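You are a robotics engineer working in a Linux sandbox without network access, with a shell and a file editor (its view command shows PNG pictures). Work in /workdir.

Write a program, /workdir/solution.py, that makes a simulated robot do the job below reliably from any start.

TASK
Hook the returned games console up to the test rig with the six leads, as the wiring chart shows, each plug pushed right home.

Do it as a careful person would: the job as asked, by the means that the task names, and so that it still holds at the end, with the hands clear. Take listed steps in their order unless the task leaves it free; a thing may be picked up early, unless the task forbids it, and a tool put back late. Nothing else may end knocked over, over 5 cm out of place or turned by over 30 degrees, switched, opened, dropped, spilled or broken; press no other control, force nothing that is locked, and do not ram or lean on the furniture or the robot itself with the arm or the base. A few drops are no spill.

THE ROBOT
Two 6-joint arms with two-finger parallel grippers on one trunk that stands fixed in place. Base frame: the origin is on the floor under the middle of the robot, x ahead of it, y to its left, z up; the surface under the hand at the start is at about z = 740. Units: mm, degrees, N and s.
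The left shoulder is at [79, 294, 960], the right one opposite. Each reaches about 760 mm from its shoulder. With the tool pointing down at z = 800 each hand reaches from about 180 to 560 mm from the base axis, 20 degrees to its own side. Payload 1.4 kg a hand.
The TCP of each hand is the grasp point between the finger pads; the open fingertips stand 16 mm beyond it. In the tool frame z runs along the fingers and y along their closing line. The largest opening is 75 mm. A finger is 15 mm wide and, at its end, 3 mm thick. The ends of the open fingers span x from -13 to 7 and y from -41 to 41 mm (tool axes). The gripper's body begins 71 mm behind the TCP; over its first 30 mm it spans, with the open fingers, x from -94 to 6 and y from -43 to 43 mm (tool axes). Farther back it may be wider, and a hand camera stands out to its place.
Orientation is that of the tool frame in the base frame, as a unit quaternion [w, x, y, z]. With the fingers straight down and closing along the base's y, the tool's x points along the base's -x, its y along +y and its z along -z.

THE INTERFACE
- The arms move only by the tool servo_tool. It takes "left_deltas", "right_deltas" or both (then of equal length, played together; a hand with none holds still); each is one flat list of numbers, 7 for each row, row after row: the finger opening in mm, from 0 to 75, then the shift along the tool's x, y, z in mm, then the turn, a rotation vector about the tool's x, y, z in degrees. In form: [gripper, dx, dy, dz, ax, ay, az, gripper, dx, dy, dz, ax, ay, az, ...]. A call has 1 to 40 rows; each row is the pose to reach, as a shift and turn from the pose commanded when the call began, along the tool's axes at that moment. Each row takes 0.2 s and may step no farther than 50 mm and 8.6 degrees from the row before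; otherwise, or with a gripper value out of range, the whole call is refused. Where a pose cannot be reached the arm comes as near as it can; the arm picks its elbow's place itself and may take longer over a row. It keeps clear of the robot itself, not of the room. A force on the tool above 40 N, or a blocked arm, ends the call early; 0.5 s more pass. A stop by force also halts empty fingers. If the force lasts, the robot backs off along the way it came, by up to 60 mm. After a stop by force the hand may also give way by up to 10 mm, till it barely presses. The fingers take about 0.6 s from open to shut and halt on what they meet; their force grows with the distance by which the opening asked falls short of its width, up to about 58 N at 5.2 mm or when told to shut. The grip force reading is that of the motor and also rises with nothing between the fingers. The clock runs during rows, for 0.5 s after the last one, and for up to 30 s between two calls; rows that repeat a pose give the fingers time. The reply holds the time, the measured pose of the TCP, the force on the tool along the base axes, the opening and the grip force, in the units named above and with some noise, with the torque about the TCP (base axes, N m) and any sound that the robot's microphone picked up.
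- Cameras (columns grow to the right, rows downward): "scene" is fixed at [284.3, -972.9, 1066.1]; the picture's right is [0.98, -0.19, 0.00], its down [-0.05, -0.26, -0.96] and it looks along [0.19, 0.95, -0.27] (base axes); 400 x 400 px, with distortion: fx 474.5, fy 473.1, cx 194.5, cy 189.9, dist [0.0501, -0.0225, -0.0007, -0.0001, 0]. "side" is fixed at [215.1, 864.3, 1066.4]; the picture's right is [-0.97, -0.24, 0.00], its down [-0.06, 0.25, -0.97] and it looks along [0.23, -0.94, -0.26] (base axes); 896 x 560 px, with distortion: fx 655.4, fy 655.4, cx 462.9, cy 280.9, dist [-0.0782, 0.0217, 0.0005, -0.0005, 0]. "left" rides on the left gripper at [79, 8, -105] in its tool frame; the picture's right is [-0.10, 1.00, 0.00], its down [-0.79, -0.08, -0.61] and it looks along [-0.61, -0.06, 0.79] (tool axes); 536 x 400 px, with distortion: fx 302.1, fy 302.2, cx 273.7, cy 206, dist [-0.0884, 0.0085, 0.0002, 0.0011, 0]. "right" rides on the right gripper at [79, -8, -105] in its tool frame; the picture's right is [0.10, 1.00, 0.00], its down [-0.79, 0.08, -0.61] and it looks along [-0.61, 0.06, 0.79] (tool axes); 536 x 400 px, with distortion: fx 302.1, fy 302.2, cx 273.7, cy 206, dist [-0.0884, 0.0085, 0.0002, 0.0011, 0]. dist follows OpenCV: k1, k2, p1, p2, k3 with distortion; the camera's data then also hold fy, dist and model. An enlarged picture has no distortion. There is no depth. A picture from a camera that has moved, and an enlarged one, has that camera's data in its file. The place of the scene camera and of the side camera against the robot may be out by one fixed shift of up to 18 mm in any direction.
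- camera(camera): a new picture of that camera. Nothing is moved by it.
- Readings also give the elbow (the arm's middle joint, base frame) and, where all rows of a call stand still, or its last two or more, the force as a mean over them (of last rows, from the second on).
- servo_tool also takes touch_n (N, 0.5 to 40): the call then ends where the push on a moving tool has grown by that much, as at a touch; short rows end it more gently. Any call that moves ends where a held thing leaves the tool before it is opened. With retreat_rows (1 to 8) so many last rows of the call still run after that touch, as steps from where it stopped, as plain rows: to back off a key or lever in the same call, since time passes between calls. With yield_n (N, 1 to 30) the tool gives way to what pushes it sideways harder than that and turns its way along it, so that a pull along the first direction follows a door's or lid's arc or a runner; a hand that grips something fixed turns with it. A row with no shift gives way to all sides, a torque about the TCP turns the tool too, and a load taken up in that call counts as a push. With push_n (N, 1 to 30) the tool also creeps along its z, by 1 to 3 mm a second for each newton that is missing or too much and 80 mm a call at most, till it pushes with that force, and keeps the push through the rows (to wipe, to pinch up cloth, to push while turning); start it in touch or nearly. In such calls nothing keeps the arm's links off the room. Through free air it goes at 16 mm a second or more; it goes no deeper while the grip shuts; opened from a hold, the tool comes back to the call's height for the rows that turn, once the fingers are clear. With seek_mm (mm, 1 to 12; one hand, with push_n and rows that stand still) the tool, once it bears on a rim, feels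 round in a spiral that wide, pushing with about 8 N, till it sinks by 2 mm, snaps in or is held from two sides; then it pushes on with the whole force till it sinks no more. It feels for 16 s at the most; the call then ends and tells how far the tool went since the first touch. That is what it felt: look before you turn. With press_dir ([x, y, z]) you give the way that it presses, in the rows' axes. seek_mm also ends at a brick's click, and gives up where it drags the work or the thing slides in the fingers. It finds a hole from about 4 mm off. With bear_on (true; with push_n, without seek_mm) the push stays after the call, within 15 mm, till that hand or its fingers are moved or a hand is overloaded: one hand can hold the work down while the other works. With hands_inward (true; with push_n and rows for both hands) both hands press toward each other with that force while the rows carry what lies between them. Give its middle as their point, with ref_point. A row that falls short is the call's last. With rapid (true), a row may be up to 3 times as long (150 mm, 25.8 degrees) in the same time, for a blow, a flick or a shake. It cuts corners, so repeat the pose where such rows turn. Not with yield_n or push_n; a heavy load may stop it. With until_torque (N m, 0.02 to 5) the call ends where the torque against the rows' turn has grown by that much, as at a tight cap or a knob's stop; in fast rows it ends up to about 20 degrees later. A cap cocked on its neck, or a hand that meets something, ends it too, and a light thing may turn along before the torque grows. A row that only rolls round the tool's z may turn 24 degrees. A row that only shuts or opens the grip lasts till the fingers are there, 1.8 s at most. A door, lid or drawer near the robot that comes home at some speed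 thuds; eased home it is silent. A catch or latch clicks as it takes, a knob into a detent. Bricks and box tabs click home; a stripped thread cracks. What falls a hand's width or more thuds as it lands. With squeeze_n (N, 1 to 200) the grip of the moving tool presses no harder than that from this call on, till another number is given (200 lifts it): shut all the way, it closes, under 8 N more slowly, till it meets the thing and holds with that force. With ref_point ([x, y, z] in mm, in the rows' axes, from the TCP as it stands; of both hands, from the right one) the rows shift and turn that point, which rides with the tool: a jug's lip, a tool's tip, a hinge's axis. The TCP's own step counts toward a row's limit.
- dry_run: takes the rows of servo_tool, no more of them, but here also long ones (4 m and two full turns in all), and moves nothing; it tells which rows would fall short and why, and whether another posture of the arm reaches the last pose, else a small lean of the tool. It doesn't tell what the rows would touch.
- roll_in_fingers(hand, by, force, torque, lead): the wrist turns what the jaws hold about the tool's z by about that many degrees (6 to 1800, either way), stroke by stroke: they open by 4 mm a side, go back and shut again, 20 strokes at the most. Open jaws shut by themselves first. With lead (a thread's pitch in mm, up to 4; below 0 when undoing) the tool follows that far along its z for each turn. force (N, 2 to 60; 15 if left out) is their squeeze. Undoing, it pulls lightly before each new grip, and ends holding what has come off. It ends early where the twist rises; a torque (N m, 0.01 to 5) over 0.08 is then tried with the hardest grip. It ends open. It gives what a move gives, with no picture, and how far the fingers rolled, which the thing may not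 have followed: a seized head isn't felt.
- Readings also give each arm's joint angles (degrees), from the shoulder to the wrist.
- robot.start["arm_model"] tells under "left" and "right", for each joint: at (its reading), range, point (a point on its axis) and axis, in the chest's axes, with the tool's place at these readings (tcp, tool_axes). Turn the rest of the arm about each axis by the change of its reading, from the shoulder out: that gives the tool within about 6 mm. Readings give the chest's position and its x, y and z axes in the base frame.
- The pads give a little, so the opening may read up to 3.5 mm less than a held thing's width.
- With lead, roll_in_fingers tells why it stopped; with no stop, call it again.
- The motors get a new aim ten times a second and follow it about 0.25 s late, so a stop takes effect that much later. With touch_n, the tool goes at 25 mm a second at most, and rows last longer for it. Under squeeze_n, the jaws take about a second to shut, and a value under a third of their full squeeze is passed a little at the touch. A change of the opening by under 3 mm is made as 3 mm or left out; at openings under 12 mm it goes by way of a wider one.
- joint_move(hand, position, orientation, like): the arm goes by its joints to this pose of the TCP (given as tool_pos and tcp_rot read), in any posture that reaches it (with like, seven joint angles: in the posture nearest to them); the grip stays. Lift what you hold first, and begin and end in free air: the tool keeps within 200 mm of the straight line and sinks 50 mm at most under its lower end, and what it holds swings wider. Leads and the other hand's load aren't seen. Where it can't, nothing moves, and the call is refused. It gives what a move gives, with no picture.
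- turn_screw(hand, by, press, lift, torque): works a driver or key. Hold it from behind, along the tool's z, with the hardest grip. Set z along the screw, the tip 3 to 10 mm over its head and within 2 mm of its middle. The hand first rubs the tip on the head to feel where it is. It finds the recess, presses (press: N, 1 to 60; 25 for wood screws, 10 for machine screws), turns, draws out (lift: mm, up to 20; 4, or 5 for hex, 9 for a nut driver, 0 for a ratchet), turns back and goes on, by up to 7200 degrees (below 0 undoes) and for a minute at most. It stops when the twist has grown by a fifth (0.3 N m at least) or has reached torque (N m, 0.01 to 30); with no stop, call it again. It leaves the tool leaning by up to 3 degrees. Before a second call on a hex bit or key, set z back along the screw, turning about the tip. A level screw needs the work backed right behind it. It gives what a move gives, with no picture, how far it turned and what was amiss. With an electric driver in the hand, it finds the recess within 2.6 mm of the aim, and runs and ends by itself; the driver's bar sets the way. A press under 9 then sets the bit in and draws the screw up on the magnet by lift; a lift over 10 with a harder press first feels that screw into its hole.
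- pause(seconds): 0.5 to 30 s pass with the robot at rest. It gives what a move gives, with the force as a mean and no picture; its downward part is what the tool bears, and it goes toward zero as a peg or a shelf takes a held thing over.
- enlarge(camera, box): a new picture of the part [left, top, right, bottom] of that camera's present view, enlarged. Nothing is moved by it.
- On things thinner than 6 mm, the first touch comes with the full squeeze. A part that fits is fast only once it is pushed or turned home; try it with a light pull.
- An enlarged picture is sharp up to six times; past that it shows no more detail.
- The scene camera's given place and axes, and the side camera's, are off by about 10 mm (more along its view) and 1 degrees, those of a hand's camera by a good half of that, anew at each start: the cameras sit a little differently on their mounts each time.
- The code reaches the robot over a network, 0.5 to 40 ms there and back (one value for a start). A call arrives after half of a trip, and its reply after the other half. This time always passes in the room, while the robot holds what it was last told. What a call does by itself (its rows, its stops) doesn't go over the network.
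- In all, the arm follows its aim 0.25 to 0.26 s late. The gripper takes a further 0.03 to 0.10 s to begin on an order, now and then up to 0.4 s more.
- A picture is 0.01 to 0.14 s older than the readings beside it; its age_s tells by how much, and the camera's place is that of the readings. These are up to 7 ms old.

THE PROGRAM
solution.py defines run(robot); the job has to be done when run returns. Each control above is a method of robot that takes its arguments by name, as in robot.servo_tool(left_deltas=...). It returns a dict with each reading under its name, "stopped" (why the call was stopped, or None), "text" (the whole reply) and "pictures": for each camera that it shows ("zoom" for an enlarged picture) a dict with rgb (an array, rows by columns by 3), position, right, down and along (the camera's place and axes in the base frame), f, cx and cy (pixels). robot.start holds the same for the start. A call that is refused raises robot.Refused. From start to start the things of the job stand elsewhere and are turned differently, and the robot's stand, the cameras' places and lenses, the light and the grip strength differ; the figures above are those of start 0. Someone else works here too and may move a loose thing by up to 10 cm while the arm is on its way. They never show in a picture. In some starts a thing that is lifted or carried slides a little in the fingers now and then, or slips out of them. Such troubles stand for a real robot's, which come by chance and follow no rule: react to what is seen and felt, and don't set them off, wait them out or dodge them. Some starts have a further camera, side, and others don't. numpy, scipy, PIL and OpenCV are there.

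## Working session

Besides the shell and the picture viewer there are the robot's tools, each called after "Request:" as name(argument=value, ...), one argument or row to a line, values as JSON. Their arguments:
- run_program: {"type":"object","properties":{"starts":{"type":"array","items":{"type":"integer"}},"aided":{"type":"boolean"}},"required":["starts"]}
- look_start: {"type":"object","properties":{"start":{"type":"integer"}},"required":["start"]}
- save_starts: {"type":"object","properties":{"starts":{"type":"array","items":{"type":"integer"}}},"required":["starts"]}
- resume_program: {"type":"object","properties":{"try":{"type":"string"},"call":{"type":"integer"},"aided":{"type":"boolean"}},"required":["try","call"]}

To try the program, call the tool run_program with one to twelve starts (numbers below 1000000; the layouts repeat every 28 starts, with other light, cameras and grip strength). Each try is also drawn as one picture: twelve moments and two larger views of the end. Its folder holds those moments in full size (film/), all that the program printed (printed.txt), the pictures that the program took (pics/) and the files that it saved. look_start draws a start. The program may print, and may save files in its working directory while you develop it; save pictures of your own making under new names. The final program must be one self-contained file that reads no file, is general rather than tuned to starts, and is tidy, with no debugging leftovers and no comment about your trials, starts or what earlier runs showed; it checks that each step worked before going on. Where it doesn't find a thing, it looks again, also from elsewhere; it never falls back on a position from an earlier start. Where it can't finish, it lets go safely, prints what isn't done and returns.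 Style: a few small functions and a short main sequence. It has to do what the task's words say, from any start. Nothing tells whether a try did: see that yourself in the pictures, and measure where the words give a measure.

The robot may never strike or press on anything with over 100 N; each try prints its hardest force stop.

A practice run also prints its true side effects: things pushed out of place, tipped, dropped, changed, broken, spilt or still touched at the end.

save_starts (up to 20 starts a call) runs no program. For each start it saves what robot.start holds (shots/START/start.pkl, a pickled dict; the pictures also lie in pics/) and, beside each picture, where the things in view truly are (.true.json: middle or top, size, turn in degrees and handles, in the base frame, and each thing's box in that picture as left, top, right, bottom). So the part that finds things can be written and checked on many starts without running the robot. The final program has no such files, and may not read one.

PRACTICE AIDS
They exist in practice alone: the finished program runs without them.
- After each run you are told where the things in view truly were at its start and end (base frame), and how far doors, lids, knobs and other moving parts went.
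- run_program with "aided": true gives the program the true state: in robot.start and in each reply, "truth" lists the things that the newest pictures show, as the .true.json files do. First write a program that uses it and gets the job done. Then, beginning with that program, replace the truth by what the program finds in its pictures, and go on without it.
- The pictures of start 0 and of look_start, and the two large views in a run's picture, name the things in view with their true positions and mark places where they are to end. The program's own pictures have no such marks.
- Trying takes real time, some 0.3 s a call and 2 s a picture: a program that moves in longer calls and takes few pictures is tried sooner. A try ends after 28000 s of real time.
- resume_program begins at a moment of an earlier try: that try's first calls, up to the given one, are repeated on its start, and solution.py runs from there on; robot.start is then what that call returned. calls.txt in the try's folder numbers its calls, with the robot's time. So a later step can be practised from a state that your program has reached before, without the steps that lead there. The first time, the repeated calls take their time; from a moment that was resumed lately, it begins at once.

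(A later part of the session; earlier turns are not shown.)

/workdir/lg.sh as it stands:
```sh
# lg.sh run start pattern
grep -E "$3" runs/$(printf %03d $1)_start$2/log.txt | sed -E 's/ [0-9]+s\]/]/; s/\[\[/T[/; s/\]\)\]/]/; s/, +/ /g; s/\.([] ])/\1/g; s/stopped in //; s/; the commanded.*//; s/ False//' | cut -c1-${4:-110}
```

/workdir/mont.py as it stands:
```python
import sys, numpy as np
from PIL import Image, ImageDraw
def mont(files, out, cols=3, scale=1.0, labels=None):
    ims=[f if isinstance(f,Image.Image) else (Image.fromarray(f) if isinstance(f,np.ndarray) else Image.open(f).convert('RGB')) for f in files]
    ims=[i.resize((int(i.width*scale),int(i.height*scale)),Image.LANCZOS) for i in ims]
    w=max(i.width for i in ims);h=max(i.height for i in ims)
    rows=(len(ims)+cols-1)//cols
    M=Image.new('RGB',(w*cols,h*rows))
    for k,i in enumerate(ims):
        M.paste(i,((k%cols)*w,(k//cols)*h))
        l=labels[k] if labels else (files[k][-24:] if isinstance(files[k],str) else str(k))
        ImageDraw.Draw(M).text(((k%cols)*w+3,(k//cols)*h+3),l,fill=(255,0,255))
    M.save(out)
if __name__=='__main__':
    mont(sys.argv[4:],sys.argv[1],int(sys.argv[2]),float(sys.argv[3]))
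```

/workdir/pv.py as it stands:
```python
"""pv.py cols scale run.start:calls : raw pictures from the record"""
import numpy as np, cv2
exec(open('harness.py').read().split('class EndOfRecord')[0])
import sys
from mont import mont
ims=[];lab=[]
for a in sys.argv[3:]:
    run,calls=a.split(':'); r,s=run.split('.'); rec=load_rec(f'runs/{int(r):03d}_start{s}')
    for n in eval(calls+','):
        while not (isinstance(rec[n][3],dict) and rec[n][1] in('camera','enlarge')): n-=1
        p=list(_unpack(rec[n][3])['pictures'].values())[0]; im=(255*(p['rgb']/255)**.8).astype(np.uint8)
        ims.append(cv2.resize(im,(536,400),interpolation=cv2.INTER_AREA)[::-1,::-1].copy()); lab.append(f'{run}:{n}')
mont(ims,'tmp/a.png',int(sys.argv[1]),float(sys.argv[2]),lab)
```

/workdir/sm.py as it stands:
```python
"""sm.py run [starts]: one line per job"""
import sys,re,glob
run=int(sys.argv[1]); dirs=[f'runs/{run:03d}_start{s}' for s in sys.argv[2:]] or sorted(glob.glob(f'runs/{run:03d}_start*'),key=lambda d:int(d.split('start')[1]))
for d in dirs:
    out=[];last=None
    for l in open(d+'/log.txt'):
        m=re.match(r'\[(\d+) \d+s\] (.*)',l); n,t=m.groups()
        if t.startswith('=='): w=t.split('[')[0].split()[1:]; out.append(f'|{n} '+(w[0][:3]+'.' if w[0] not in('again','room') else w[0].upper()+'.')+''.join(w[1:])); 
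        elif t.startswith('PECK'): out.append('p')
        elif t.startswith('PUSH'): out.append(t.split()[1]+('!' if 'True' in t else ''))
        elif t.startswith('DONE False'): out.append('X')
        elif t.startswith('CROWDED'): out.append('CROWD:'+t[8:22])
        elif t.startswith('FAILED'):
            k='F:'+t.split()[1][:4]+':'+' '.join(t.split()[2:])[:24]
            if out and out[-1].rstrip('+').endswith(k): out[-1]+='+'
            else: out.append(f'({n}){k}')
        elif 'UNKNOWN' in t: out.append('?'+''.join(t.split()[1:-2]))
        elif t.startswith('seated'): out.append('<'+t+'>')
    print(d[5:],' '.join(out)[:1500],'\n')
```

Request:
run_program(
  starts=[32,40,41,45,55,69,93,101,110,63,46,33],
  aided=true,
)

```text
start 32: the program ran to its end; ended at 1256 s after 959 calls; force stops 0; side effects: none; picture: runs/038_start32/film.png
truly, at the start (base frame, mm): black lead middle [349.0, 18.0, 742.0]; black plug middle [385.0, 223.0, 746.0], turned -10.0 degrees; black plug middle [312.0, -188.0, 746.0], turned 170.0 degrees; red lead middle [485.0, 141.0, 742.0]; red plug middle [491.0, 348.0, 746.0], turned -2.0 degrees; red plug middle [478.0, -67.0, 746.0], turned 178.0 degrees; green lead middle [406.0, 120.0, 743.0]; green plug middle [425.0, 287.0, 746.0], turned -7.0 degrees; green plug middle [386.0, -47.0, 746.0], turned 173.0 degrees; white lead middle [378.0, -389.0, 742.0]; white plug middle [378.0, -225.0, 745.0], turned 0.0 degrees; white plug middle [379.0, -552.0, 745.0], turned -180.0 degrees; blue lead middle [483.0, -430.0, 742.0]; blue plug middle [473.0, -221.0, 745.0], turned 3.0 degrees; blue plug middle [494.0, -638.0, 745.0], turned -177.0 degrees; yellow lead middle [323.0, -297.0, 744.0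]
truly, at the end (base frame, mm): black lead middle [442.0, 119.0, 764.0]; black plug middle [519.0, 267.0, 774.0], turned -89.0 degrees; black plug middle [520.0, -32.0, 774.0], turned -90.0 degrees; red lead middle [424.0, 43.0, 754.0]; red plug middle [516.0, 162.0, 774.0], turned -89.0 degrees; red plug middle [519.0, -78.0, 774.0], turned -90.0 degrees; green lead middle [451.0, -18.0, 763.0]; green plug middle [523.0, 87.0, 774.0], turned -90.0 degrees; green plug middle [524.0, -124.0, 774.0], turned -90.0 degrees; white lead middle [442.0, -262.0, 761.0]; white plug middle [520.0, -170.0, 774.0], turned -89.0 degrees; white plug middle [518.0, -353.0, 773.0], turned -94.0 degrees; blue lead middle [425.0, -335.0, 754.0]; blue plug middle [520.0, -216.0, 773.0], turned -90.0 degrees; blue plug middle [519.0, -455.0, 774.0], turned -90.0 degrees; yellow lead middle [440.0, -409.0, 761.0]
[911 1188s] seated 12
[959 1256s] seated 12

start 40: the program ran to its end; ended at 1398 s after 1044 calls; force stops 0; side effects: none; picture: runs/038_start40/film.png
truly, at the start (base frame, mm): black lead middle [329.0, 128.0, 742.0]; black plug middle [346.0, 336.0, 746.0], turned -5.0 degrees; black plug middle [312.0, -80.0, 746.0], turned 175.0 degrees; red lead middle [490.0, 205.0, 742.0]; red plug middle [483.0, 413.0, 746.0], turned 2.0 degrees; red plug middle [496.0, -2.0, 746.0], turned -178.0 degrees; green lead middle [433.0, 246.0, 743.0]; green plug middle [428.0, 414.0, 746.0], turned 2.0 degrees; green plug middle [438.0, 78.0, 746.0], turned -178.0 degrees; white lead middle [401.0, -238.0, 742.0]; white plug middle [363.0, -79.0, 745.0], turned 14.0 degrees; white plug middle [440.0, -396.0, 745.0], turned -166.0 degrees; blue lead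 middle [480.0, -315.0, 742.0]; blue plug middle [465.0, -107.0, 745.0], turned 4.0 degrees; blue plug middle [494.0, -523.0, 745.0], turned -176.0 degrees; yellow lead middle [334.0, -220.0, 742.0]
truly, at the end (base frame, mm): black lead middle [441.0, 220.0, 762.0]; black plug middle [518.0, 367.0, 774.0], turned -89.0 degrees; black plug middle [520.0, 71.0, 774.0], turned -91.0 degrees; red lead middle [424.0, 144.0, 754.0]; red plug middle [517.0, 262.0, 774.0], turned -90.0 degrees; red plug middle [519.0, 24.0, 774.0], turned -90.0 degrees; green lead middle [449.0, 84.0, 762.0]; green plug middle [523.0, 187.0, 774.0], turned -90.0 degrees; green plug middle [524.0, -21.0, 774.0], turned -90.0 degrees; white lead middle [443.0, -163.0, 761.0]; white plug middle [520.0, -68.0, 774.0], turned -88.0 degrees; white plug middle [518.0, -254.0, 774.0], turned -91.0 degrees; blue lead middle [425.0, -235.0, 754.0]; blue plug middle [520.0, -113.0, 774.0], turned -90.0 degrees; blue plug middle [518.0, -355.0, 774.0], turned -90.0 degrees; yellow lead middle [441.0, -309.0, 762.0]
[1002 1337s] seated 12
[1044 1398s] seated 12

start 41: the program ran to its end; ended at 1277 s after 966 calls; force stops 0; side effects: none; picture: runs/038_start41/film.png
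truly, at the start (base frame, mm): black lead middle [341.0, 207.0, 742.0]; black plug middle [399.0, 407.0, 746.0], turned -16.0 degrees; black plug middle [281.0, 7.0, 746.0], turned 162.0 degrees; red lead middle [480.0, 252.0, 742.0]; red plug middle [480.0, 460.0, 746.0], turned 0.0 degrees; red plug middle [480.0, 45.0, 746.0], turned -180.0 degrees; green lead middle [445.0, 252.0, 743.0]; green plug middle [445.0, 420.0, 746.0], turned 0.0 degrees; green plug middle [445.0, 84.0, 746.0], turned -180.0 degrees; white lead middle [323.0, -162.0, 744.0]; white plug middle [312.0, 1.0, 746.0], turned 5.0 degrees; white plug middle [321.0, -326.0, 745.0], turned 177.0 degrees; blue lead middle [466.0, -239.0, 742.0]; blue plug middle [444.0, -32.0, 745.0], turned 6.0 degrees; blue plug middle [487.0, -447.0, 745.0], turned -174.0 degrees; yellow lead middle [292.0, -128.0, 742.0]
truly, at the end (base frame, mm): black lead middle [442.0, 269.0, 763.0]; black plug middle [518.0, 417.0, 774.0], turned -89.0 degrees; black plug middle [520.0, 117.0, 774.0], turned -91.0 degrees; red lead middle [425.0, 192.0, 754.0]; red plug middle [517.0, 312.0, 774.0], turned -90.0 degrees; red plug middle [519.0, 71.0, 773.0], turned -90.0 degrees; green lead middle [451.0, 131.0, 763.0]; green plug middle [523.0, 237.0, 774.0], turned -90.0 degrees; green plug middle [524.0, 25.0, 774.0], turned -90.0 degrees; white lead middle [443.0, -114.0, 762.0]; white plug middle [520.0, -21.0, 774.0], turned -90.0 degrees; white plug middle [519.0, -205.0, 774.0], turned -90.0 degrees; blue lead middle [423.0, -186.0, 755.0]; blue plug middle [519.0, -69.0, 773.0], turned -86.0 degrees; blue plug middle [519.0, -305.0, 774.0], turned -90.0 degrees; yellow lead middle [439.0, -260.0, 763.0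]
[924 1216s] seated 12
[966 1277s] seated 12

start 45: the program ran to its end; ended at 1300 s after 994 calls; force stops 0; side effects: none; picture: runs/038_start45/film.png
truly, at the start (base frame, mm): black lead middle [380.0, 52.0, 742.0]; black plug middle [409.0, 259.0, 746.0], turned -8.0 degrees; black plug middle [349.0, -154.0, 746.0], turned 171.0 degrees; red lead middle [496.0, 138.0, 742.0]; red plug middle [490.0, 346.0, 746.0], turned 2.0 degrees; red plug middle [502.0, -69.0, 746.0], turned -178.0 degrees; green lead middle [367.0, 96.0, 743.0]; green plug middle [370.0, 264.0, 746.0], turned 0.0 degrees; green plug middle [360.0, -72.0, 749.0], turned 178.0 degrees; white lead middle [444.0, -370.0, 742.0]; white plug middle [446.0, -206.0, 745.0], turned -1.0 degrees; white plug middle [443.0, -533.0, 745.0], turned 179.0 degrees; blue lead middle [495.0, -382.0, 742.0]; blue plug middle [505.0, -174.0, 745.0], turned -3.0 degrees; blue plug middle [484.0, -590.0, 745.0], turned 177.0 degrees; yellow lead middle [420.0, -315.0, 742.0]
truly, at the end (base frame, mm): black lead middle [440.0, 121.0, 761.0]; black plug middle [519.0, 267.0, 774.0], turned -89.0 degrees; black plug middle [520.0, -28.0, 774.0], turned -91.0 degrees; red lead middle [424.0, 40.0, 754.0]; red plug middle [517.0, 162.0, 774.0], turned -90.0 degrees; red plug middle [519.0, -74.0, 773.0], turned -91.0 degrees; green lead middle [451.0, -17.0, 768.0]; green plug middle [523.0, 87.0, 774.0], turned -89.0 degrees; green plug middle [524.0, -120.0, 774.0], turned -91.0 degrees; white lead middle [442.0, -266.0, 761.0]; white plug middle [518.0, -168.0, 773.0], turned -84.0 degrees; white plug middle [518.0, -355.0, 774.0], turned -90.0 degrees; blue lead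 middle [426.0, -334.0, 754.0]; blue plug middle [520.0, -212.0, 773.0], turned -90.0 degrees; blue plug middle [518.0, -455.0, 774.0], turned -90.0 degrees; yellow lead middle [441.0, -408.0, 762.0]
[952 1239s] seated 12
[994 1300s] seated 12

start 55: the program ran to its end; ended at 1220 s after 934 calls; force stops 0; side effects: none; picture: runs/038_start55/film.png
truly, at the start (base frame, mm): black lead middle [302.0, 130.0, 742.0]; black plug middle [311.0, 338.0, 746.0], turned -2.0 degrees; black plug middle [294.0, -79.0, 746.0], turned 179.0 degrees; red lead middle [494.0, 233.0, 742.0]; red plug middle [495.0, 441.0, 746.0], turned 0.0 degrees; red plug middle [493.0, 26.0, 746.0], turned 180.0 degrees; green lead middle [363.0, 131.0, 743.0]; green plug middle [379.0, 299.0, 746.0], turned -5.0 degrees; green plug middle [348.0, -36.0, 746.0], turned 175.0 degrees; white lead middle [445.0, -288.0, 742.0]; white plug middle [445.0, -125.0, 745.0], turned 0.0 degrees; white plug middle [445.0, -451.0, 745.0], turned 180.0 degrees; blue lead middle [494.0, -329.0, 742.0]; blue plug middle [490.0, -120.0, 745.0], turned 1.0 degrees; blue plug middle [498.0, -537.0, 745.0], turned -179.0 degrees; yellow lead middle [339.0, -189.0, 742.0]
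truly, at the end (base frame, mm): black lead middle [440.0, 221.0, 762.0]; black plug middle [519.0, 367.0, 774.0], turned -89.0 degrees; black plug middle [520.0, 72.0, 774.0], turned -91.0 degrees; red lead middle [423.0, 145.0, 754.0]; red plug middle [517.0, 262.0, 774.0], turned -90.0 degrees; red plug middle [519.0, 26.0, 774.0], turned -90.0 degrees; green lead middle [449.0, 85.0, 762.0]; green plug middle [523.0, 187.0, 774.0], turned -90.0 degrees; green plug middle [524.0, -20.0, 774.0], turned -90.0 degrees; white lead middle [443.0, -165.0, 761.0]; white plug middle [519.0, -68.0, 773.0], turned -86.0 degrees; white plug middle [518.0, -255.0, 774.0], turned -90.0 degrees; blue lead middle [426.0, -234.0, 754.0]; blue plug middle [520.0, -112.0, 774.0], turned -90.0 degrees; blue plug middle [518.0, -355.0, 774.0], turned -90.0 degrees; yellow lead middle [441.0, -308.0, 763.0]
[892 1159s] seated 12
[934 1220s] seated 12

start 69: the program ran to its end; ended at 1412 s after 1039 calls; force stops 0; side effects: none; picture: runs/038_start69/film.png
truly, at the start (base frame, mm): black lead middle [341.0, 207.0, 742.0]; black plug middle [399.0, 407.0, 746.0], turned -16.0 degrees; black plug middle [281.0, 7.0, 746.0], turned 162.0 degrees; red lead middle [480.0, 252.0, 742.0]; red plug middle [480.0, 460.0, 746.0], turned 0.0 degrees; red plug middle [480.0, 45.0, 746.0], turned -180.0 degrees; green lead middle [445.0, 252.0, 743.0]; green plug middle [445.0, 420.0, 746.0], turned 0.0 degrees; green plug middle [445.0, 84.0, 746.0], turned -180.0 degrees; white lead middle [323.0, -162.0, 744.0]; white plug middle [312.0, 1.0, 746.0], turned 5.0 degrees; white plug middle [321.0, -326.0, 745.0], turned 177.0 degrees; blue lead middle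 [466.0, -239.0, 742.0]; blue plug middle [444.0, -32.0, 745.0], turned 6.0 degrees; blue plug middle [487.0, -447.0, 745.0], turned -174.0 degrees; yellow lead middle [292.0, -128.0, 742.0]
truly, at the end (base frame, mm): black lead middle [439.0, 273.0, 762.0]; black plug middle [519.0, 417.0, 774.0], turned -89.0 degrees; black plug middle [519.0, 122.0, 774.0], turned -94.0 degrees; red lead middle [422.0, 196.0, 754.0]; red plug middle [517.0, 312.0, 774.0], turned -90.0 degrees; red plug middle [516.0, 75.0, 773.0], turned -92.0 degrees; green lead middle [447.0, 135.0, 763.0]; green plug middle [523.0, 237.0, 774.0], turned -90.0 degrees; green plug middle [520.0, 29.0, 774.0], turned -93.0 degrees; white lead middle [441.0, -112.0, 763.0]; white plug middle [513.0, -17.0, 774.0], turned -91.0 degrees; white plug middle [518.0, -205.0, 774.0], turned -90.0 degrees; blue lead middle [421.0, -183.0, 754.0]; blue plug middle [511.0, -64.0, 773.0], turned -88.0 degrees; blue plug middle [519.0, -305.0, 774.0], turned -90.0 degrees; yellow lead middle [437.0, -258.0, 762.0]
[997 1351s] seated 12
[1039 1412s] seated 12

start 93: the program ran to its end; ended at 1452 s after 1099 calls; force stops 0; side effects: none; picture: runs/038_start93/film.png
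truly, at the start (base frame, mm): black lead middle [349.0, 215.0, 742.0]; black plug middle [400.0, 417.0, 746.0], turned -16.0 degrees; black plug middle [305.0, 11.0, 746.0], turned 167.0 degrees; red lead middle [507.0, 195.0, 742.0]; red plug middle [506.0, 403.0, 746.0], turned 0.0 degrees; red plug middle [507.0, -12.0, 746.0], turned -180.0 degrees; green lead middle [366.0, 176.0, 744.0]; green plug middle [335.0, 341.0, 747.0], turned 18.0 degrees; green plug middle [373.0, 9.0, 746.0], turned -178.0 degrees; white lead middle [351.0, -226.0, 742.0]; white plug middle [354.0, -63.0, 745.0], turned -1.0 degrees; white plug middle [348.0, -390.0, 745.0], turned 179.0 degrees; blue lead middle [403.0, -286.0, 744.0]; blue plug middle [453.0, -86.0, 745.0], turned -20.0 degrees; blue plug middle [357.0, -488.0, 745.0], turned 165.0 degrees; yellow lead middle [404.0, -283.0, 743.0]
truly, at the end (base frame, mm): black lead middle [440.0, 219.0, 762.0]; black plug middle [519.0, 367.0, 774.0], turned -90.0 degrees; black plug middle [520.0, 72.0, 774.0], turned -91.0 degrees; red lead middle [423.0, 145.0, 753.0]; red plug middle [517.0, 262.0, 773.0], turned -90.0 degrees; red plug middle [519.0, 26.0, 774.0], turned -90.0 degrees; green lead middle [449.0, 86.0, 763.0]; green plug middle [523.0, 187.0, 774.0], turned -89.0 degrees; green plug middle [524.0, -20.0, 774.0], turned -90.0 degrees; white lead middle [444.0, -162.0, 763.0]; white plug middle [520.0, -66.0, 774.0], turned -89.0 degrees; white plug middle [518.0, -255.0, 774.0], turned -90.0 degrees; blue lead middle [425.0, -232.0, 755.0]; blue plug middle [520.0, -112.0, 774.0], turned -89.0 degrees; blue plug middle [518.0, -355.0, 774.0], turned -90.0 degrees; yellow lead middle [444.0, -307.0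, 755.0]
[1057 1393s] seated 12
[1099 1452s] seated 12

start 101: the program ran to its end; ended at 1907 s after 1395 calls; force stops 0; side effects: none; picture: runs/038_start101/film.png
truly, at the start (base frame, mm): black lead middle [380.0, 52.0, 742.0]; black plug middle [409.0, 259.0, 746.0], turned -8.0 degrees; black plug middle [349.0, -154.0, 746.0], turned 171.0 degrees; red lead middle [496.0, 138.0, 742.0]; red plug middle [490.0, 346.0, 746.0], turned 2.0 degrees; red plug middle [502.0, -69.0, 746.0], turned -178.0 degrees; green lead middle [367.0, 96.0, 743.0]; green plug middle [370.0, 264.0, 746.0], turned 0.0 degrees; green plug middle [360.0, -72.0, 749.0], turned 178.0 degrees; white lead middle [444.0, -370.0, 742.0]; white plug middle [446.0, -206.0, 745.0], turned -1.0 degrees; white plug middle [443.0, -533.0, 745.0], turned 179.0 degrees; blue lead middle [495.0, -382.0, 742.0]; blue plug middle [505.0, -174.0, 745.0], turned -3.0 degrees; blue plug middle [484.0, -590.0, 745.0], turned 177.0 degrees; yellow lead middle [420.0, -315.0, 742.0]
truly, at the end (base frame, mm): black lead middle [440.0, 121.0, 761.0]; black plug middle [519.0, 267.0, 774.0], turned -89.0 degrees; black plug middle [520.0, -28.0, 774.0], turned -91.0 degrees; red lead middle [423.0, 42.0, 754.0]; red plug middle [517.0, 162.0, 774.0], turned -90.0 degrees; red plug middle [519.0, -74.0, 773.0], turned -91.0 degrees; green lead middle [449.0, -17.0, 767.0]; green plug middle [523.0, 87.0, 774.0], turned -90.0 degrees; green plug middle [524.0, -120.0, 774.0], turned -91.0 degrees; white lead middle [443.0, -264.0, 761.0]; white plug middle [519.0, -167.0, 773.0], turned -86.0 degrees; white plug middle [518.0, -355.0, 774.0], turned -91.0 degrees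; blue lead middle [440.0, -318.0, 769.0]; blue plug middle [520.0, -212.0, 773.0], turned -90.0 degrees; blue plug middle [517.0, -453.0, 774.0], turned -95.0 degrees; yellow lead middle [460.0, -399.0, 771.0]
[1245 1690s] seated 11
[1353 1847s] seated 12
[1395 1906s] seated 12

start 110: the program ran to its end; ended at 1464 s after 1045 calls; force stops 0; side effects: none; picture: runs/038_start110/film.png
truly, at the start (base frame, mm): black lead middle [306.0, 84.0, 742.0]; black plug middle [327.0, 291.0, 746.0], turned -6.0 degrees; black plug middle [286.0, -124.0, 746.0], turned 174.0 degrees; red lead middle [480.0, 152.0, 742.0]; red plug middle [480.0, 360.0, 746.0], turned 0.0 degrees; red plug middle [480.0, -55.0, 746.0], turned -180.0 degrees; green lead middle [439.0, 173.0, 743.0]; green plug middle [445.0, 341.0, 746.0], turned -2.0 degrees; green plug middle [432.0, 5.0, 746.0], turned 178.0 degrees; white lead middle [388.0, -311.0, 742.0]; white plug middle [340.0, -154.0, 745.0], turned 13.0 degrees; white plug middle [434.0, -468.0, 745.0], turned -168.0 degrees; blue lead middle [472.0, -363.0, 742.0]; blue plug middle [474.0, -154.0, 745.0], turned 0.0 degrees; blue plug middle [471.0, -571.0, 745.0], turned 180.0 degrees; yellow lead middle [366.0, -346.0, 744.0]
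truly, at the end (base frame, mm): black lead middle [436.0, 179.0, 758.0]; black plug middle [518.0, 317.0, 774.0], turned -89.0 degrees; black plug middle [520.0, 34.0, 774.0], turned -91.0 degrees; red lead middle [490.0, 45.0, 771.0]; red plug middle [514.0, 208.0, 773.0], turned -79.0 degrees; red plug middle [518.0, -12.0, 773.0], turned -91.0 degrees; green lead middle [448.0, 41.0, 759.0]; green plug middle [523.0, 137.0, 774.0], turned -90.0 degrees; green plug middle [524.0, -58.0, 774.0], turned -90.0 degrees; white lead middle [458.0, -199.0, 769.0]; white plug middle [519.0, -104.0, 774.0], turned -92.0 degrees; white plug middle [519.0, -305.0, 774.0], turned -90.0 degrees; blue lead middle [428.0, -275.0, 757.0]; blue plug middle [520.0, -150.0, 775.0], turned -89.0 degrees; blue plug middle [519.0, -404.0, 774.0], turned -91.0 degrees; yellow lead middle [454.0, -349.0, 763.0]
[997 1399s] seated 12
[1045 1464s] seated 12

start 63: the program ran to its end; ended at 1165 s after 914 calls; force stops 0; side effects: none; picture: runs/038_start63/film.png
truly, at the start (base frame, mm): black lead middle [393.0, 290.0, 743.0]; black plug middle [441.0, 493.0, 746.0], turned -13.0 degrees; black plug middle [342.0, 88.0, 747.0], turned 165.0 degrees; red lead middle [366.0, 189.0, 742.0]; red plug middle [362.0, 397.0, 746.0], turned 1.0 degrees; red plug middle [371.0, -18.0, 746.0], turned 180.0 degrees; green lead middle [446.0, 227.0, 743.0]; green plug middle [461.0, 395.0, 746.0], turned -5.0 degrees; green plug middle [431.0, 60.0, 746.0], turned 175.0 degrees; white lead middle [344.0, -181.0, 742.0]; white plug middle [316.0, -20.0, 745.0], turned 10.0 degrees; white plug middle [372.0, -342.0, 745.0], turned -170.0 degrees; blue lead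 middle [458.0, -240.0, 743.0]; blue plug middle [445.0, -33.0, 745.0], turned 6.0 degrees; blue plug middle [424.0, -440.0, 745.0], turned 157.0 degrees; yellow lead middle [468.0, -327.0, 742.0]
truly, at the end (base frame, mm): black lead middle [437.0, 277.0, 755.0]; black plug middle [519.0, 417.0, 774.0], turned -90.0 degrees; black plug middle [520.0, 135.0, 774.0], turned -91.0 degrees; red lead middle [421.0, 196.0, 755.0]; red plug middle [517.0, 312.0, 774.0], turned -90.0 degrees; red plug middle [519.0, 88.0, 773.0], turned -90.0 degrees; green lead middle [447.0, 141.0, 758.0]; green plug middle [523.0, 237.0, 774.0], turned -90.0 degrees; green plug middle [524.0, 42.0, 774.0], turned -90.0 degrees; white lead middle [445.0, -106.0, 764.0]; white plug middle [519.0, -5.0, 774.0], turned -87.0 degrees; white plug middle [518.0, -205.0, 774.0], turned -90.0 degrees; blue lead middle [427.0, -176.0, 755.0]; blue plug middle [519.0, -51.0, 773.0], turned -86.0 degrees; blue plug middle [518.0, -304.0, 774.0], turned -92.0 degrees; yellow lead middle [450.0, -251.0, 756.0]
[872 1104s] seated 12
[914 1165s] seated 12

start 46: the program ran to its end; ended at 1511 s after 1101 calls; force stops 0; side effects: none; picture: runs/038_start46/film.png
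truly, at the start (base frame, mm): black lead middle [345.0, 314.0, 743.0]; black plug middle [339.0, 522.0, 746.0], turned 1.0 degrees; black plug middle [381.0, 109.0, 747.0], turned -160.0 degrees; red lead middle [373.0, 237.0, 742.0]; red plug middle [376.0, 444.0, 746.0], turned -1.0 degrees; red plug middle [369.0, 30.0, 746.0], turned -179.0 degrees; green lead middle [453.0, 348.0, 743.0]; green plug middle [460.0, 516.0, 746.0], turned -2.0 degrees; green plug middle [446.0, 180.0, 746.0], turned 178.0 degrees; white lead middle [325.0, -76.0, 742.0]; white plug middle [317.0, 87.0, 745.0], turned 3.0 degrees; white plug middle [334.0, -239.0, 745.0], turned -177.0 degrees; blue lead middle [477.0, -182.0, 742.0]; blue plug middle [470.0, 27.0, 745.0], turned 2.0 degrees; blue plug middle [483.0, -390.0, 745.0], turned -178.0 degrees; yellow lead middle [430.0, -160.0, 742.0]
truly, at the end (base frame, mm): black lead middle [442.0, 313.0, 758.0]; black plug middle [519.0, 467.0, 774.0], turned -89.0 degrees; black plug middle [520.0, 167.0, 774.0], turned -93.0 degrees; red lead middle [435.0, 246.0, 755.0]; red plug middle [517.0, 362.0, 774.0], turned -90.0 degrees; red plug middle [518.0, 118.0, 773.0], turned -87.0 degrees; green lead middle [452.0, 181.0, 759.0]; green plug middle [523.0, 287.0, 774.0], turned -90.0 degrees; green plug middle [524.0, 74.0, 774.0], turned -91.0 degrees; white lead middle [442.0, -65.0, 766.0]; white plug middle [520.0, 27.0, 774.0], turned -90.0 degrees; white plug middle [518.0, -155.0, 774.0], turned -90.0 degrees; blue lead middle [468.0, -126.0, 771.0]; blue plug middle [519.0, -19.0, 773.0], turned -87.0 degrees; blue plug middle [518.0, -254.0, 773.0], turned -94.0 degrees; yellow lead middle [442.0, -213.0, 755.0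]
[1057 1446s] seated 12
[1101 1511s] seated 12

start 33: the program ran to its end; ended at 1717 s after 1247 calls; force stops 1, the hardest at 40 N; side effects: none; picture: runs/038_start33/film.png
truly, at the start (base frame, mm): black lead middle [384.0, 27.0, 742.0]; black plug middle [409.0, 234.0, 746.0], turned -7.0 degrees; black plug middle [356.0, -180.0, 746.0], turned 171.0 degrees; red lead middle [484.0, 124.0, 742.0]; red plug middle [490.0, 331.0, 746.0], turned -2.0 degrees; red plug middle [478.0, -84.0, 746.0], turned 178.0 degrees; green lead middle [445.0, 102.0, 743.0]; green plug middle [445.0, 270.0, 746.0], turned 0.0 degrees; green plug middle [445.0, -66.0, 746.0], turned -180.0 degrees; white lead middle [314.0, -279.0, 742.0]; white plug middle [276.0, -120.0, 745.0], turned 14.0 degrees; white plug middle [353.0, -438.0, 745.0], turned -166.0 degrees; blue lead middle [406.0, -293.0, 745.0]; blue plug middle [350.0, -93.0, 746.0], turned 14.0 degrees; blue plug middle [471.0, -490.0, 745.0], turned -163.0 degrees; yellow lead middle [405.0, -388.0, 742.0]
truly, at the end (base frame, mm): black lead middle [446.0, 125.0, 761.0]; black plug middle [518.0, 267.0, 774.0], turned 149.0 degrees; black plug middle [520.0, -28.0, 774.0], turned -90.0 degrees; red lead middle [428.0, 52.0, 753.0]; red plug middle [517.0, 162.0, 774.0], turned -90.0 degrees; red plug middle [519.0, -74.0, 774.0], turned -90.0 degrees; green lead middle [449.0, -16.0, 762.0]; green plug middle [523.0, 87.0, 774.0], turned -89.0 degrees; green plug middle [524.0, -120.0, 774.0], turned -91.0 degrees; white lead middle [443.0, -262.0, 764.0]; white plug middle [520.0, -167.0, 774.0], turned -88.0 degrees; white plug middle [519.0, -355.0, 774.0], turned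 -90.0 degrees; blue lead middle [426.0, -331.0, 755.0]; blue plug middle [520.0, -212.0, 774.0], turned -89.0 degrees; blue plug middle [519.0, -455.0, 774.0], turned -90.0 degrees; yellow lead middle [442.0, -408.0, 761.0]
[1098 1502s] seated 11
[1205 1656s] seated 12
[1247 1717s] seated 12
```

```bash
cd /workdir; python3 sm.py 38 | cut -c1-260; ls runs/038_start110 runs/038_start110/film | head -40
```

```text
038_start32 |94 gre.AUDIO p 15 21! |161 gre.AUDIOIN p 15 21! |236 red.VIDEO p 15 21! |311 red.VIDEOIN p 15! |379 whi.USB1 p 15 21! |443 whi.DRIVE p 15! |510 blu.USB2 p 15! |575 blu.STICK p 15 21! |649 yel.NETIN p 15! |715 yel.NET p 15 21! |798 bla.DCOUT p 15! 

038_start33 |62 ROOM.yellow |105 gre.AUDIO p 15 21! |173 gre.AUDIOIN p 15! |255 red.VIDEO p 15! |319 red.VIDEOIN p 15 21! |397 blu.USB2 p 15 21 27! |475 blu.STICK p 15! |553 bla.DCIN p 15 21! (628)F:find:what lies there isn't th (631)F:find:no plug is seen the

038_start40 ?AUDIO |97 gre.AUDIO p 15! |159 gre.AUDIOIN p 15! |232 red.VIDEO p 15! |299 red.VIDEOIN p 15! |368 bla.DCOUT p 15 21! |440 bla.DCIN p 15 21! |521 whi.USB1 p p p 15 21 27! |648 whi.DRIVE p 15! |718 blu.USB2 p 15 21 27! |794 blu.STICK p 15 21! |865 y

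038_start41 |62 ROOM.red |105 gre.AUDIO p 15! |169 gre.AUDIOIN p 15! |238 red.VIDEO p 15! |299 red.VIDEOIN p 15! |372 bla.DCOUT p 15! |434 bla.DCIN p 15! |501 blu.USB2 p 15 21! |568 blu.STICK p 15! |653 whi.USB1 p p 15 21! |741 whi.DRIVE p 15 21! |815 yel.NETI

038_start45 |62 ROOM.blue |105 red.VIDEO p 15 21! |174 red.VIDEOIN p 15 21! |257 bla.DCOUT p 15! |317 bla.DCIN CROWD:something is i |364 bla.DCIN p 15! |438 whi.USB1 p 15! |501 whi.DRIVE p 15! |566 blu.USB2 p 15 21! |633 blu.STICK p 15! |704 yel.NETIN p 15! |7

038_start46 |91 blu.USB2 p 15! |152 blu.STICK p 15! |225 gre.AUDIO p 15 21! |300 gre.AUDIOIN p 15 21! |375 red.VIDEO p p p 15! |466 red.VIDEOIN p 15! |541 bla.DCIN p 15! |607 bla.DCOUT p 15! |673 yel.NETIN p p p 15 21! |767 yel.NET CROWD:something is i |817 ye

038_start55 |91 gre.AUDIO p 15! |156 gre.AUDIOIN p 15! |231 red.VIDEO p 15! |306 red.VIDEOIN p 15 21! |382 bla.DCOUT p 15! |442 bla.DCIN p 15! |514 whi.USB1 p 15 21! |583 whi.DRIVE p 15! |654 blu.USB2 p 15! |720 blu.STICK p 15! |787 yel.NETIN p 15! |850 yel.NE

038_start63 |91 gre.AUDIO p 15 21! |158 gre.AUDIOIN p 15 21! |232 red.VIDEO p 15! |292 red.VIDEOIN p 15 21! |370 bla.DCIN p 15! |434 bla.DCOUT p 15 21! |509 blu.USB2 p 15! |571 blu.STICK p 15 21! |643 yel.NET p 15! |701 yel.NETIN p 15! |770 whi.USB1 p 15! |832

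038_start69 |62 ROOM.red |107 gre.AUDIO CROWD:something is i |154 gre.AUDIO p 15 21! |223 gre.AUDIOIN p 15! |297 red.VIDEO p 15! |363 red.VIDEOIN p 15! |435 bla.DCOUT p 15! |498 bla.DCIN p 15 21! |577 blu.USB2 p 15 21! |643 blu.STICK p 15! |715 whi.USB1 p 15 2

038_start93 |91 gre.AUDIOIN p 15 21! |168 gre.AUDIO p 15 21! |243 red.VIDEO CROWD:there is no ro |287 red.VIDEO CROWD:there is no ro |330 red.VIDEO p 15 21 27! |406 red.VIDEOIN p 15 21! |481 bla.DCIN p 15! |554 bla.DCOUT p 15! |624 blu.USB2 p 15! |693 blu.STIC

038_start101 |62 ROOM.blue |106 red.VIDEO p 15! |172 red.VIDEOIN p 15! |241 bla.DCOUT p 15! |307 bla.DCIN CROWD:something is i |353 bla.DCIN p 15 21! |427 whi.USB1 p 15! (495)F:find:what lies there isn't th (498)F:find:no plug is seen there (501)F:find:what li

038_start110 |62 ROOM.yellow |105 red.VIDEO p 15! |182 red.VIDEOIN p 15! |260 gre.AUDIO (271)F:serv:the hand is held back X (302)F:find:no plug is seen there |307 gre.AUDIO p 15 21! |394 gre.AUDIOIN p 15! |464 bla.DCOUT p 15! |531 bla.DCIN p 15 21! |601 whi.US

runs/038_start110:
calls.txt
film
film.png
log.txt
pics
printed.txt
rec_000.pkl
rec_001.pkl
rec_002.pkl
rec_003.pkl
rec_004.pkl
rec_005.pkl
solution.py

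runs/038_start110/film:
00_0s.png
01_47s.png
02_91s.png
03_147s.png
04_237s.png
05_333s.png
06_515s.png
07_675s.png
08_834s.png
09_1028s.png
10_1204s.png
11_1464s.png
```

View /workdir/runs/038_start110/film.png

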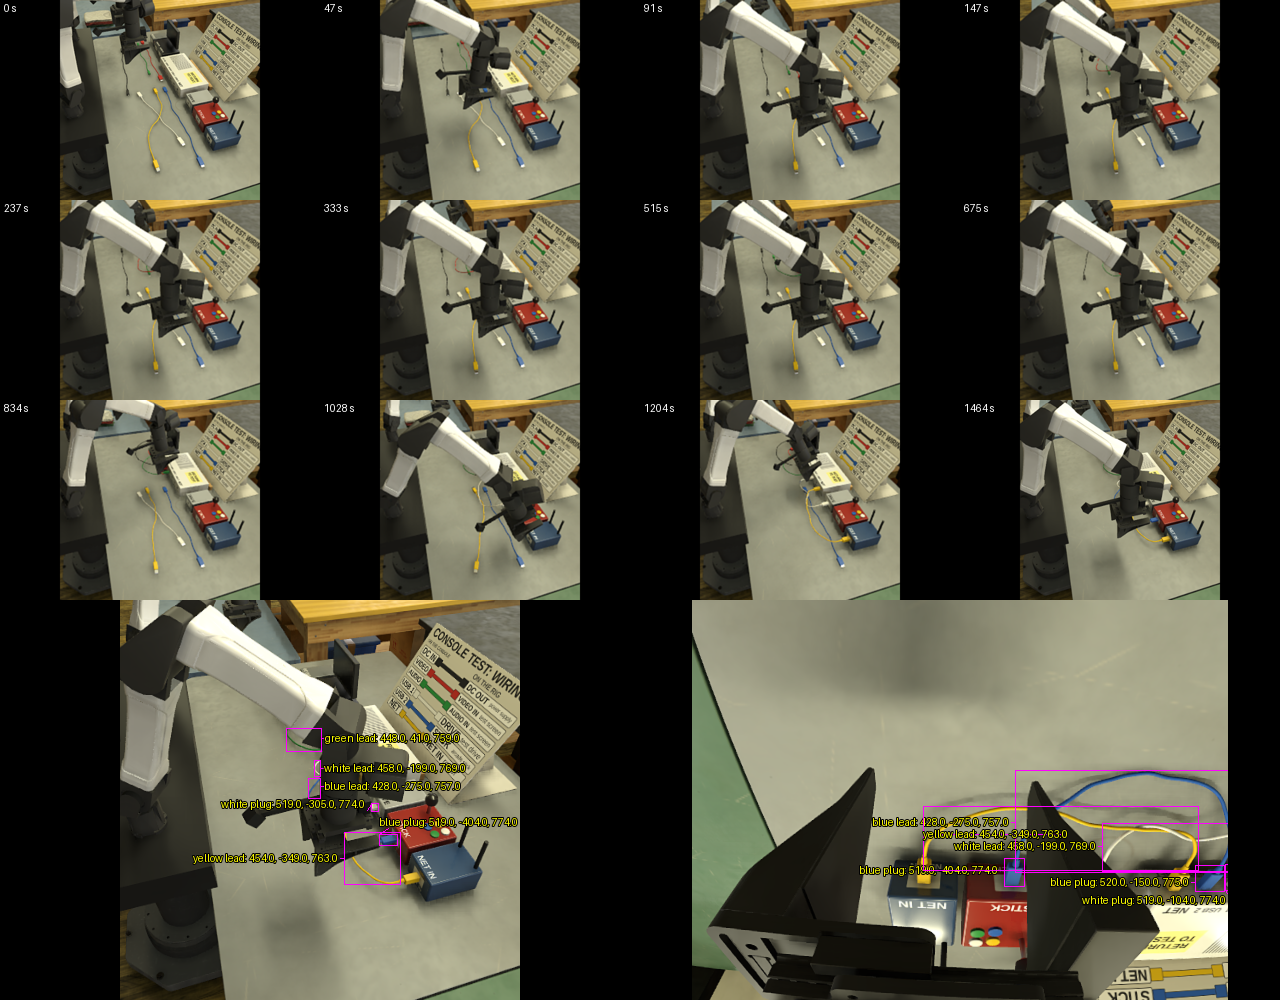

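```bash
cd /workdir && sh lg.sh 38 110 'order|under|INSPECT VIDEO|HEARD|FAILED|==|DONE' 120 | head -60
```

```text
[62] under [('white' 'yellow')]
[62] order ['red' 'green' 'black' 'white' 'yellow' 'blue'] [('red' 'green' 690) ('white' 'yellow' 2714) ('yellow' 'blue'
[62] == room yellow [423 -136.9]
[79] INSPECT VIDEO empty 0.96
[82] INSPECT VIDEO IN empty 0.97
[105] == red VIDEO [485.9 -82.7] -92.3
[149] HEARD servo_tool snap
[151] DONE True [7.7 -1.6 0.2]
[156] INSPECT VIDEO True [-1.2 0.1 0.6 0.3 0.6 0.3] 1.0 hole None
[159] INSPECT VIDEO IN empty 0.97
[182] == red VIDEO IN [473.3 318.8] 64.85
[220] HEARD servo_tool snap
[222] DONE True [7.9 -1.2 -0.4]
[227] INSPECT VIDEO True [-1.5 0 0.6 0.6 0.2 0.1] 0.98 hole None
[230] INSPECT VIDEO IN True [-1.4 0.4 0.5 2 0.7 0.3] 0.88 hole None
[260] == green AUDIO [437.6 -11.5] -92.86
[271] FAILED serve the hand is held back
[272] DONE [-34.5 17.2 20.8]
[302] FAILED find_plug no plug is seen there
[307] == green AUDIO [444.1 -19.4] -53.83
[361] HEARD servo_tool snap
[363] DONE True [9.9 -4.8 0.4]
[394] == green AUDIO IN [382 204.7] 86.81
[424] HEARD servo_tool snap
[426] DONE True [12.7 -1.1 0 ]
[464] == black DC OUT [326.8 306.2] 81.46
[498] HEARD servo_tool snap
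[500] DONE True [8.6 0.3 -0.6]
[531] == black DC IN [292.6 -14.3] -103.67
[561] HEARD servo_tool snap
[563] DONE True [8.7 -1.4 -0.6]
[601] == white USB 1 [334.9 -140.5] 103.77
[639] HEARD servo_tool snap
[641] DONE True [6.4 0.9 -0.6]
[672] == white DRIVE [385.3 -357.7] -75.98
[705] HEARD servo_tool snap
[707] DONE True [7.4 0.5 -0.8]
[745] == yellow NET [417.7 -134.8] 97.19
[780] HEARD servo_tool snap
[783] DONE True [11.4 0.9 0.8]
[815] == yellow NET IN [318.4 -548.6] -109.24
[844] HEARD servo_tool snap
[846] DONE True [10.1 -1.5 0.3]
[882] FAILED find_plug what lies there isn't the plug
[887] == blue STICK [469.4 -587.1] -88.64
[922] HEARD servo_tool snap
[924] DONE True [8.2 0.1 -0.5]
[955] == blue USB 2 [490.3 -111.9] 43.89
[986] HEARD servo_tool snap
[988] DONE True [8.6 1.3 -1.7]
[1000] INSPECT VIDEO True [-1.9 0.2 0.6 1.8 0.6 -0.5] 0.88 hole None
[1003] INSPECT VIDEO IN True [-2.7 -1.3 -0.6 -0.4 0.5 1.7] 0.56 hole None
[1006] INSPECT VIDEO IN True [-4.1 -2.6 0.2 -2.9 0 -0.4] 0.48 hole None
[1009] INSPECT VIDEO IN True [-4.9 -1.3 0.6 -0.9 -0.1 0.3] 0.49 hole None
[1009] INSPECT VIDEO IN True UNKNOWN
```

```bash
cd /workdir && python3 pv.py 3 0.95 38.110:234,258,276,300,392,1002,1003,1006,1009
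```

```text
(no output)
```

View /workdir/tmp/a.png

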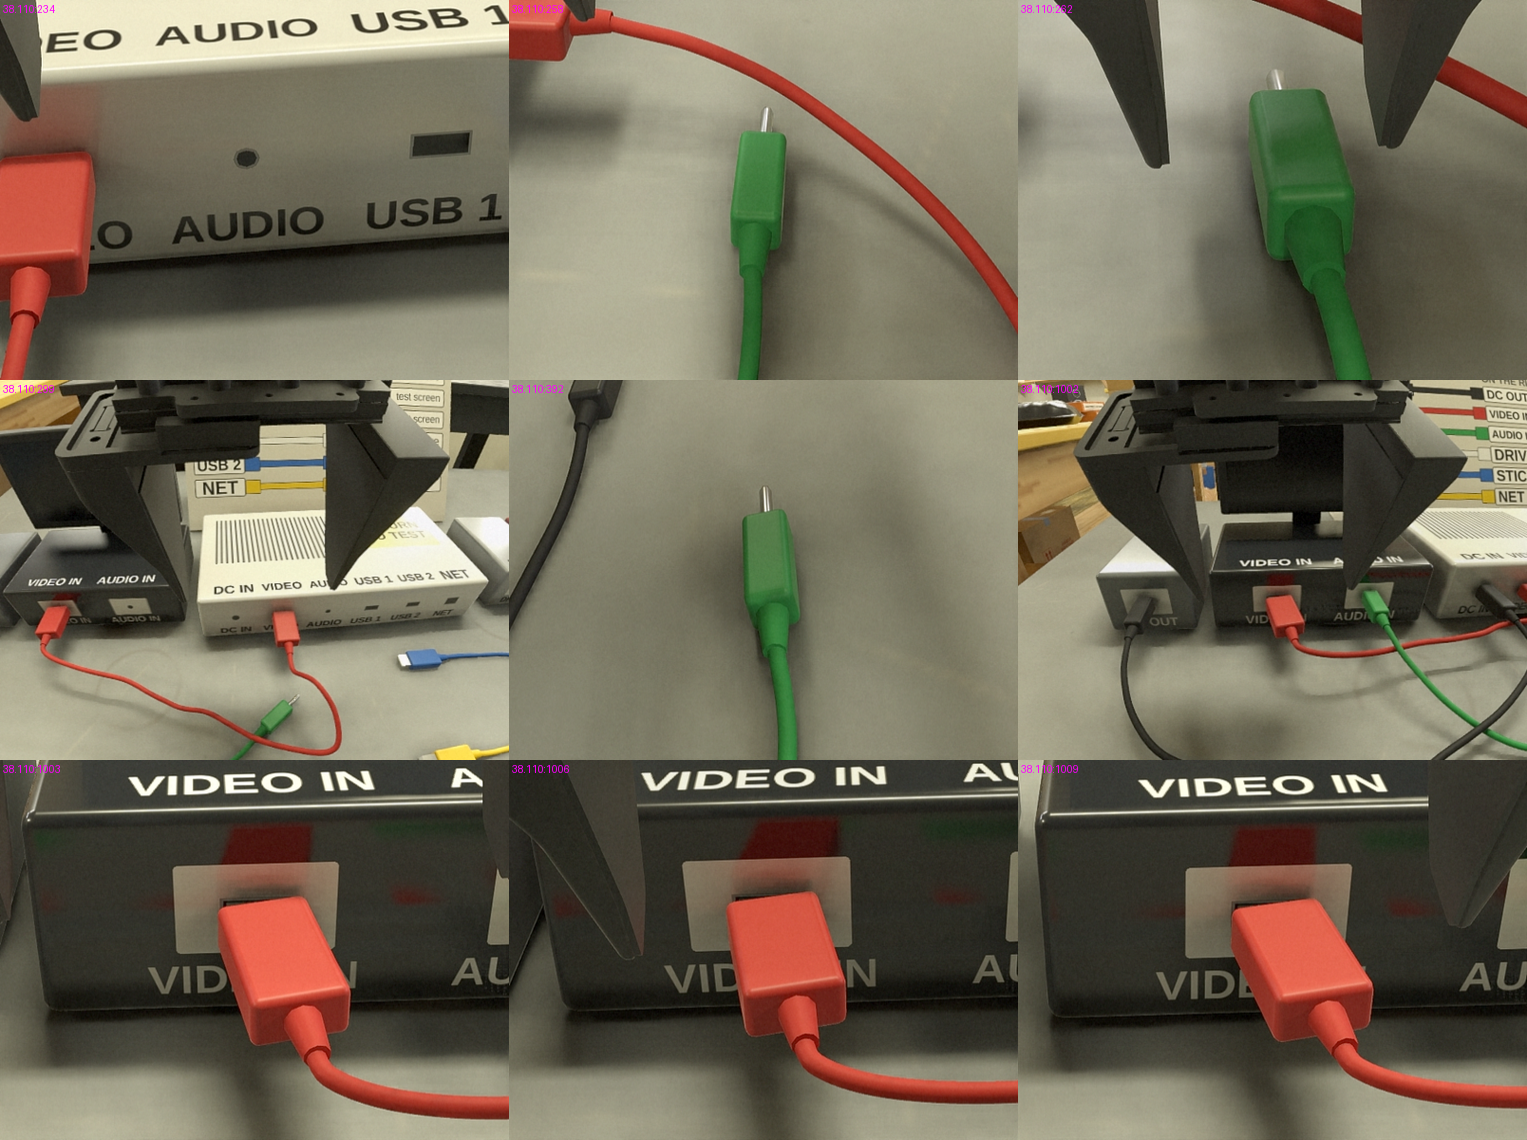

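```bash
cd /workdir && cat > t86.py <<'EOF'
"""truth of seated plugs over time"""
import sys,glob,os
from gb import *; from rv import *
for d in sys.argv[1:]:
    rec=H['load_rec'](d); hist={}
    for e in rec:
        if not isinstance(e[3],dict): continue
        t=e[3].get('truth'); t=t['things'] if isinstance(t,dict) else t or []
        if e[1] not in('camera','enlarge'): continue
        for x in t:
            if x['name'].endswith('plug') and x['centre'][0]>508 and 770<x['centre'][2]<778:
                hist.setdefault((x['name'][:3],0),[]).append((e[0],x['centre'],x.get('yaw',0)+90,x.get('tilt')))
    print(d)
    for (name,_),h in hist.items():
        ys=np.array([c[1] for _,c,_,_ in h]); mid=(ys.min()+ys.max())/2
        for side in(ys<mid,ys>=mid):
            hh=[q for q,s in zip(h,side) if s]; out=[]; last=None
            for n,c,y,t in hh:
                k=(c[0],y,t)
                if last is None or abs(k[0]-last[0])>=2 or abs(y-last[1])>=2 or abs(t-last[2])>=2: out.append(f'{n}:{c[0]:.0f},{y:.0f},{t-90:.0f}'); last=k
            if abs(hh[-1][2])>=3 or abs(hh[-1][3]-90)>=3: print('  ',name,int(hh[-1][1][1]),' '.join(out[-7:]))
EOF
python3 t86.py runs/038_*
```

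```text
runs/038_start101
   whi -167 461:514,0,0 465:518,0,-1 740:518,2,0 1040:519,2,2 1297:519,4,2
   blu -453 803:513,0,0 806:517,0,-1 908:517,-2,0 1042:517,-4,1
runs/038_start110
   red 208 217:512,0,0 221:517,0,1 277:516,5,-2 323:516,7,-2 337:515,9,0 352:514,11,0
runs/038_start32
   whi -353 468:514,0,1 471:518,0,0 533:518,-2,1 756:518,-4,1
runs/038_start33
   bla 267 1173:512,-87,1 1178:514,263,1 1181:518,239,1
runs/038_start40
runs/038_start41
   blu -69 536:513,-3,-1 581:513,-1,0 597:513,1,1 609:513,3,1 706:519,4,2
runs/038_start45
   whi -168 466:514,0,0 469:520,0,0 577:518,0,-3 582:518,2,-2 588:518,4,-1 598:518,4,1 939:518,6,2
runs/038_start46
   blu -254 182:513,0,-2 186:518,0,0 837:518,-4,0 1047:518,-4,2
   blu -19 895:519,5,3 973:519,3,3
   red 118 434:514,1,1 475:514,-1,1 490:514,-3,1 554:514,0,1 895:518,4,2
   bla 167 571:513,-3,1 575:519,-3,1 790:519,-5,1 895:520,-2,1
runs/038_start55
   whi -68 543:513,0,-1 551:518,0,-1 599:518,2,0 667:518,4,1
runs/038_start63
   blu -51 534:514,1,-2 539:519,0,-2 580:519,2,-1 594:519,4,0 715:519,4,2
   whi -5 797:514,0,0 800:518,0,-1 842:519,2,-1
runs/038_start69
   gre 29 183:510,-2,1 188:512,-3,-1 191:520,-2,0
   bla 122 530:513,-3,1 535:516,-4,-2 538:519,-3,0
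runs/038_start93
```

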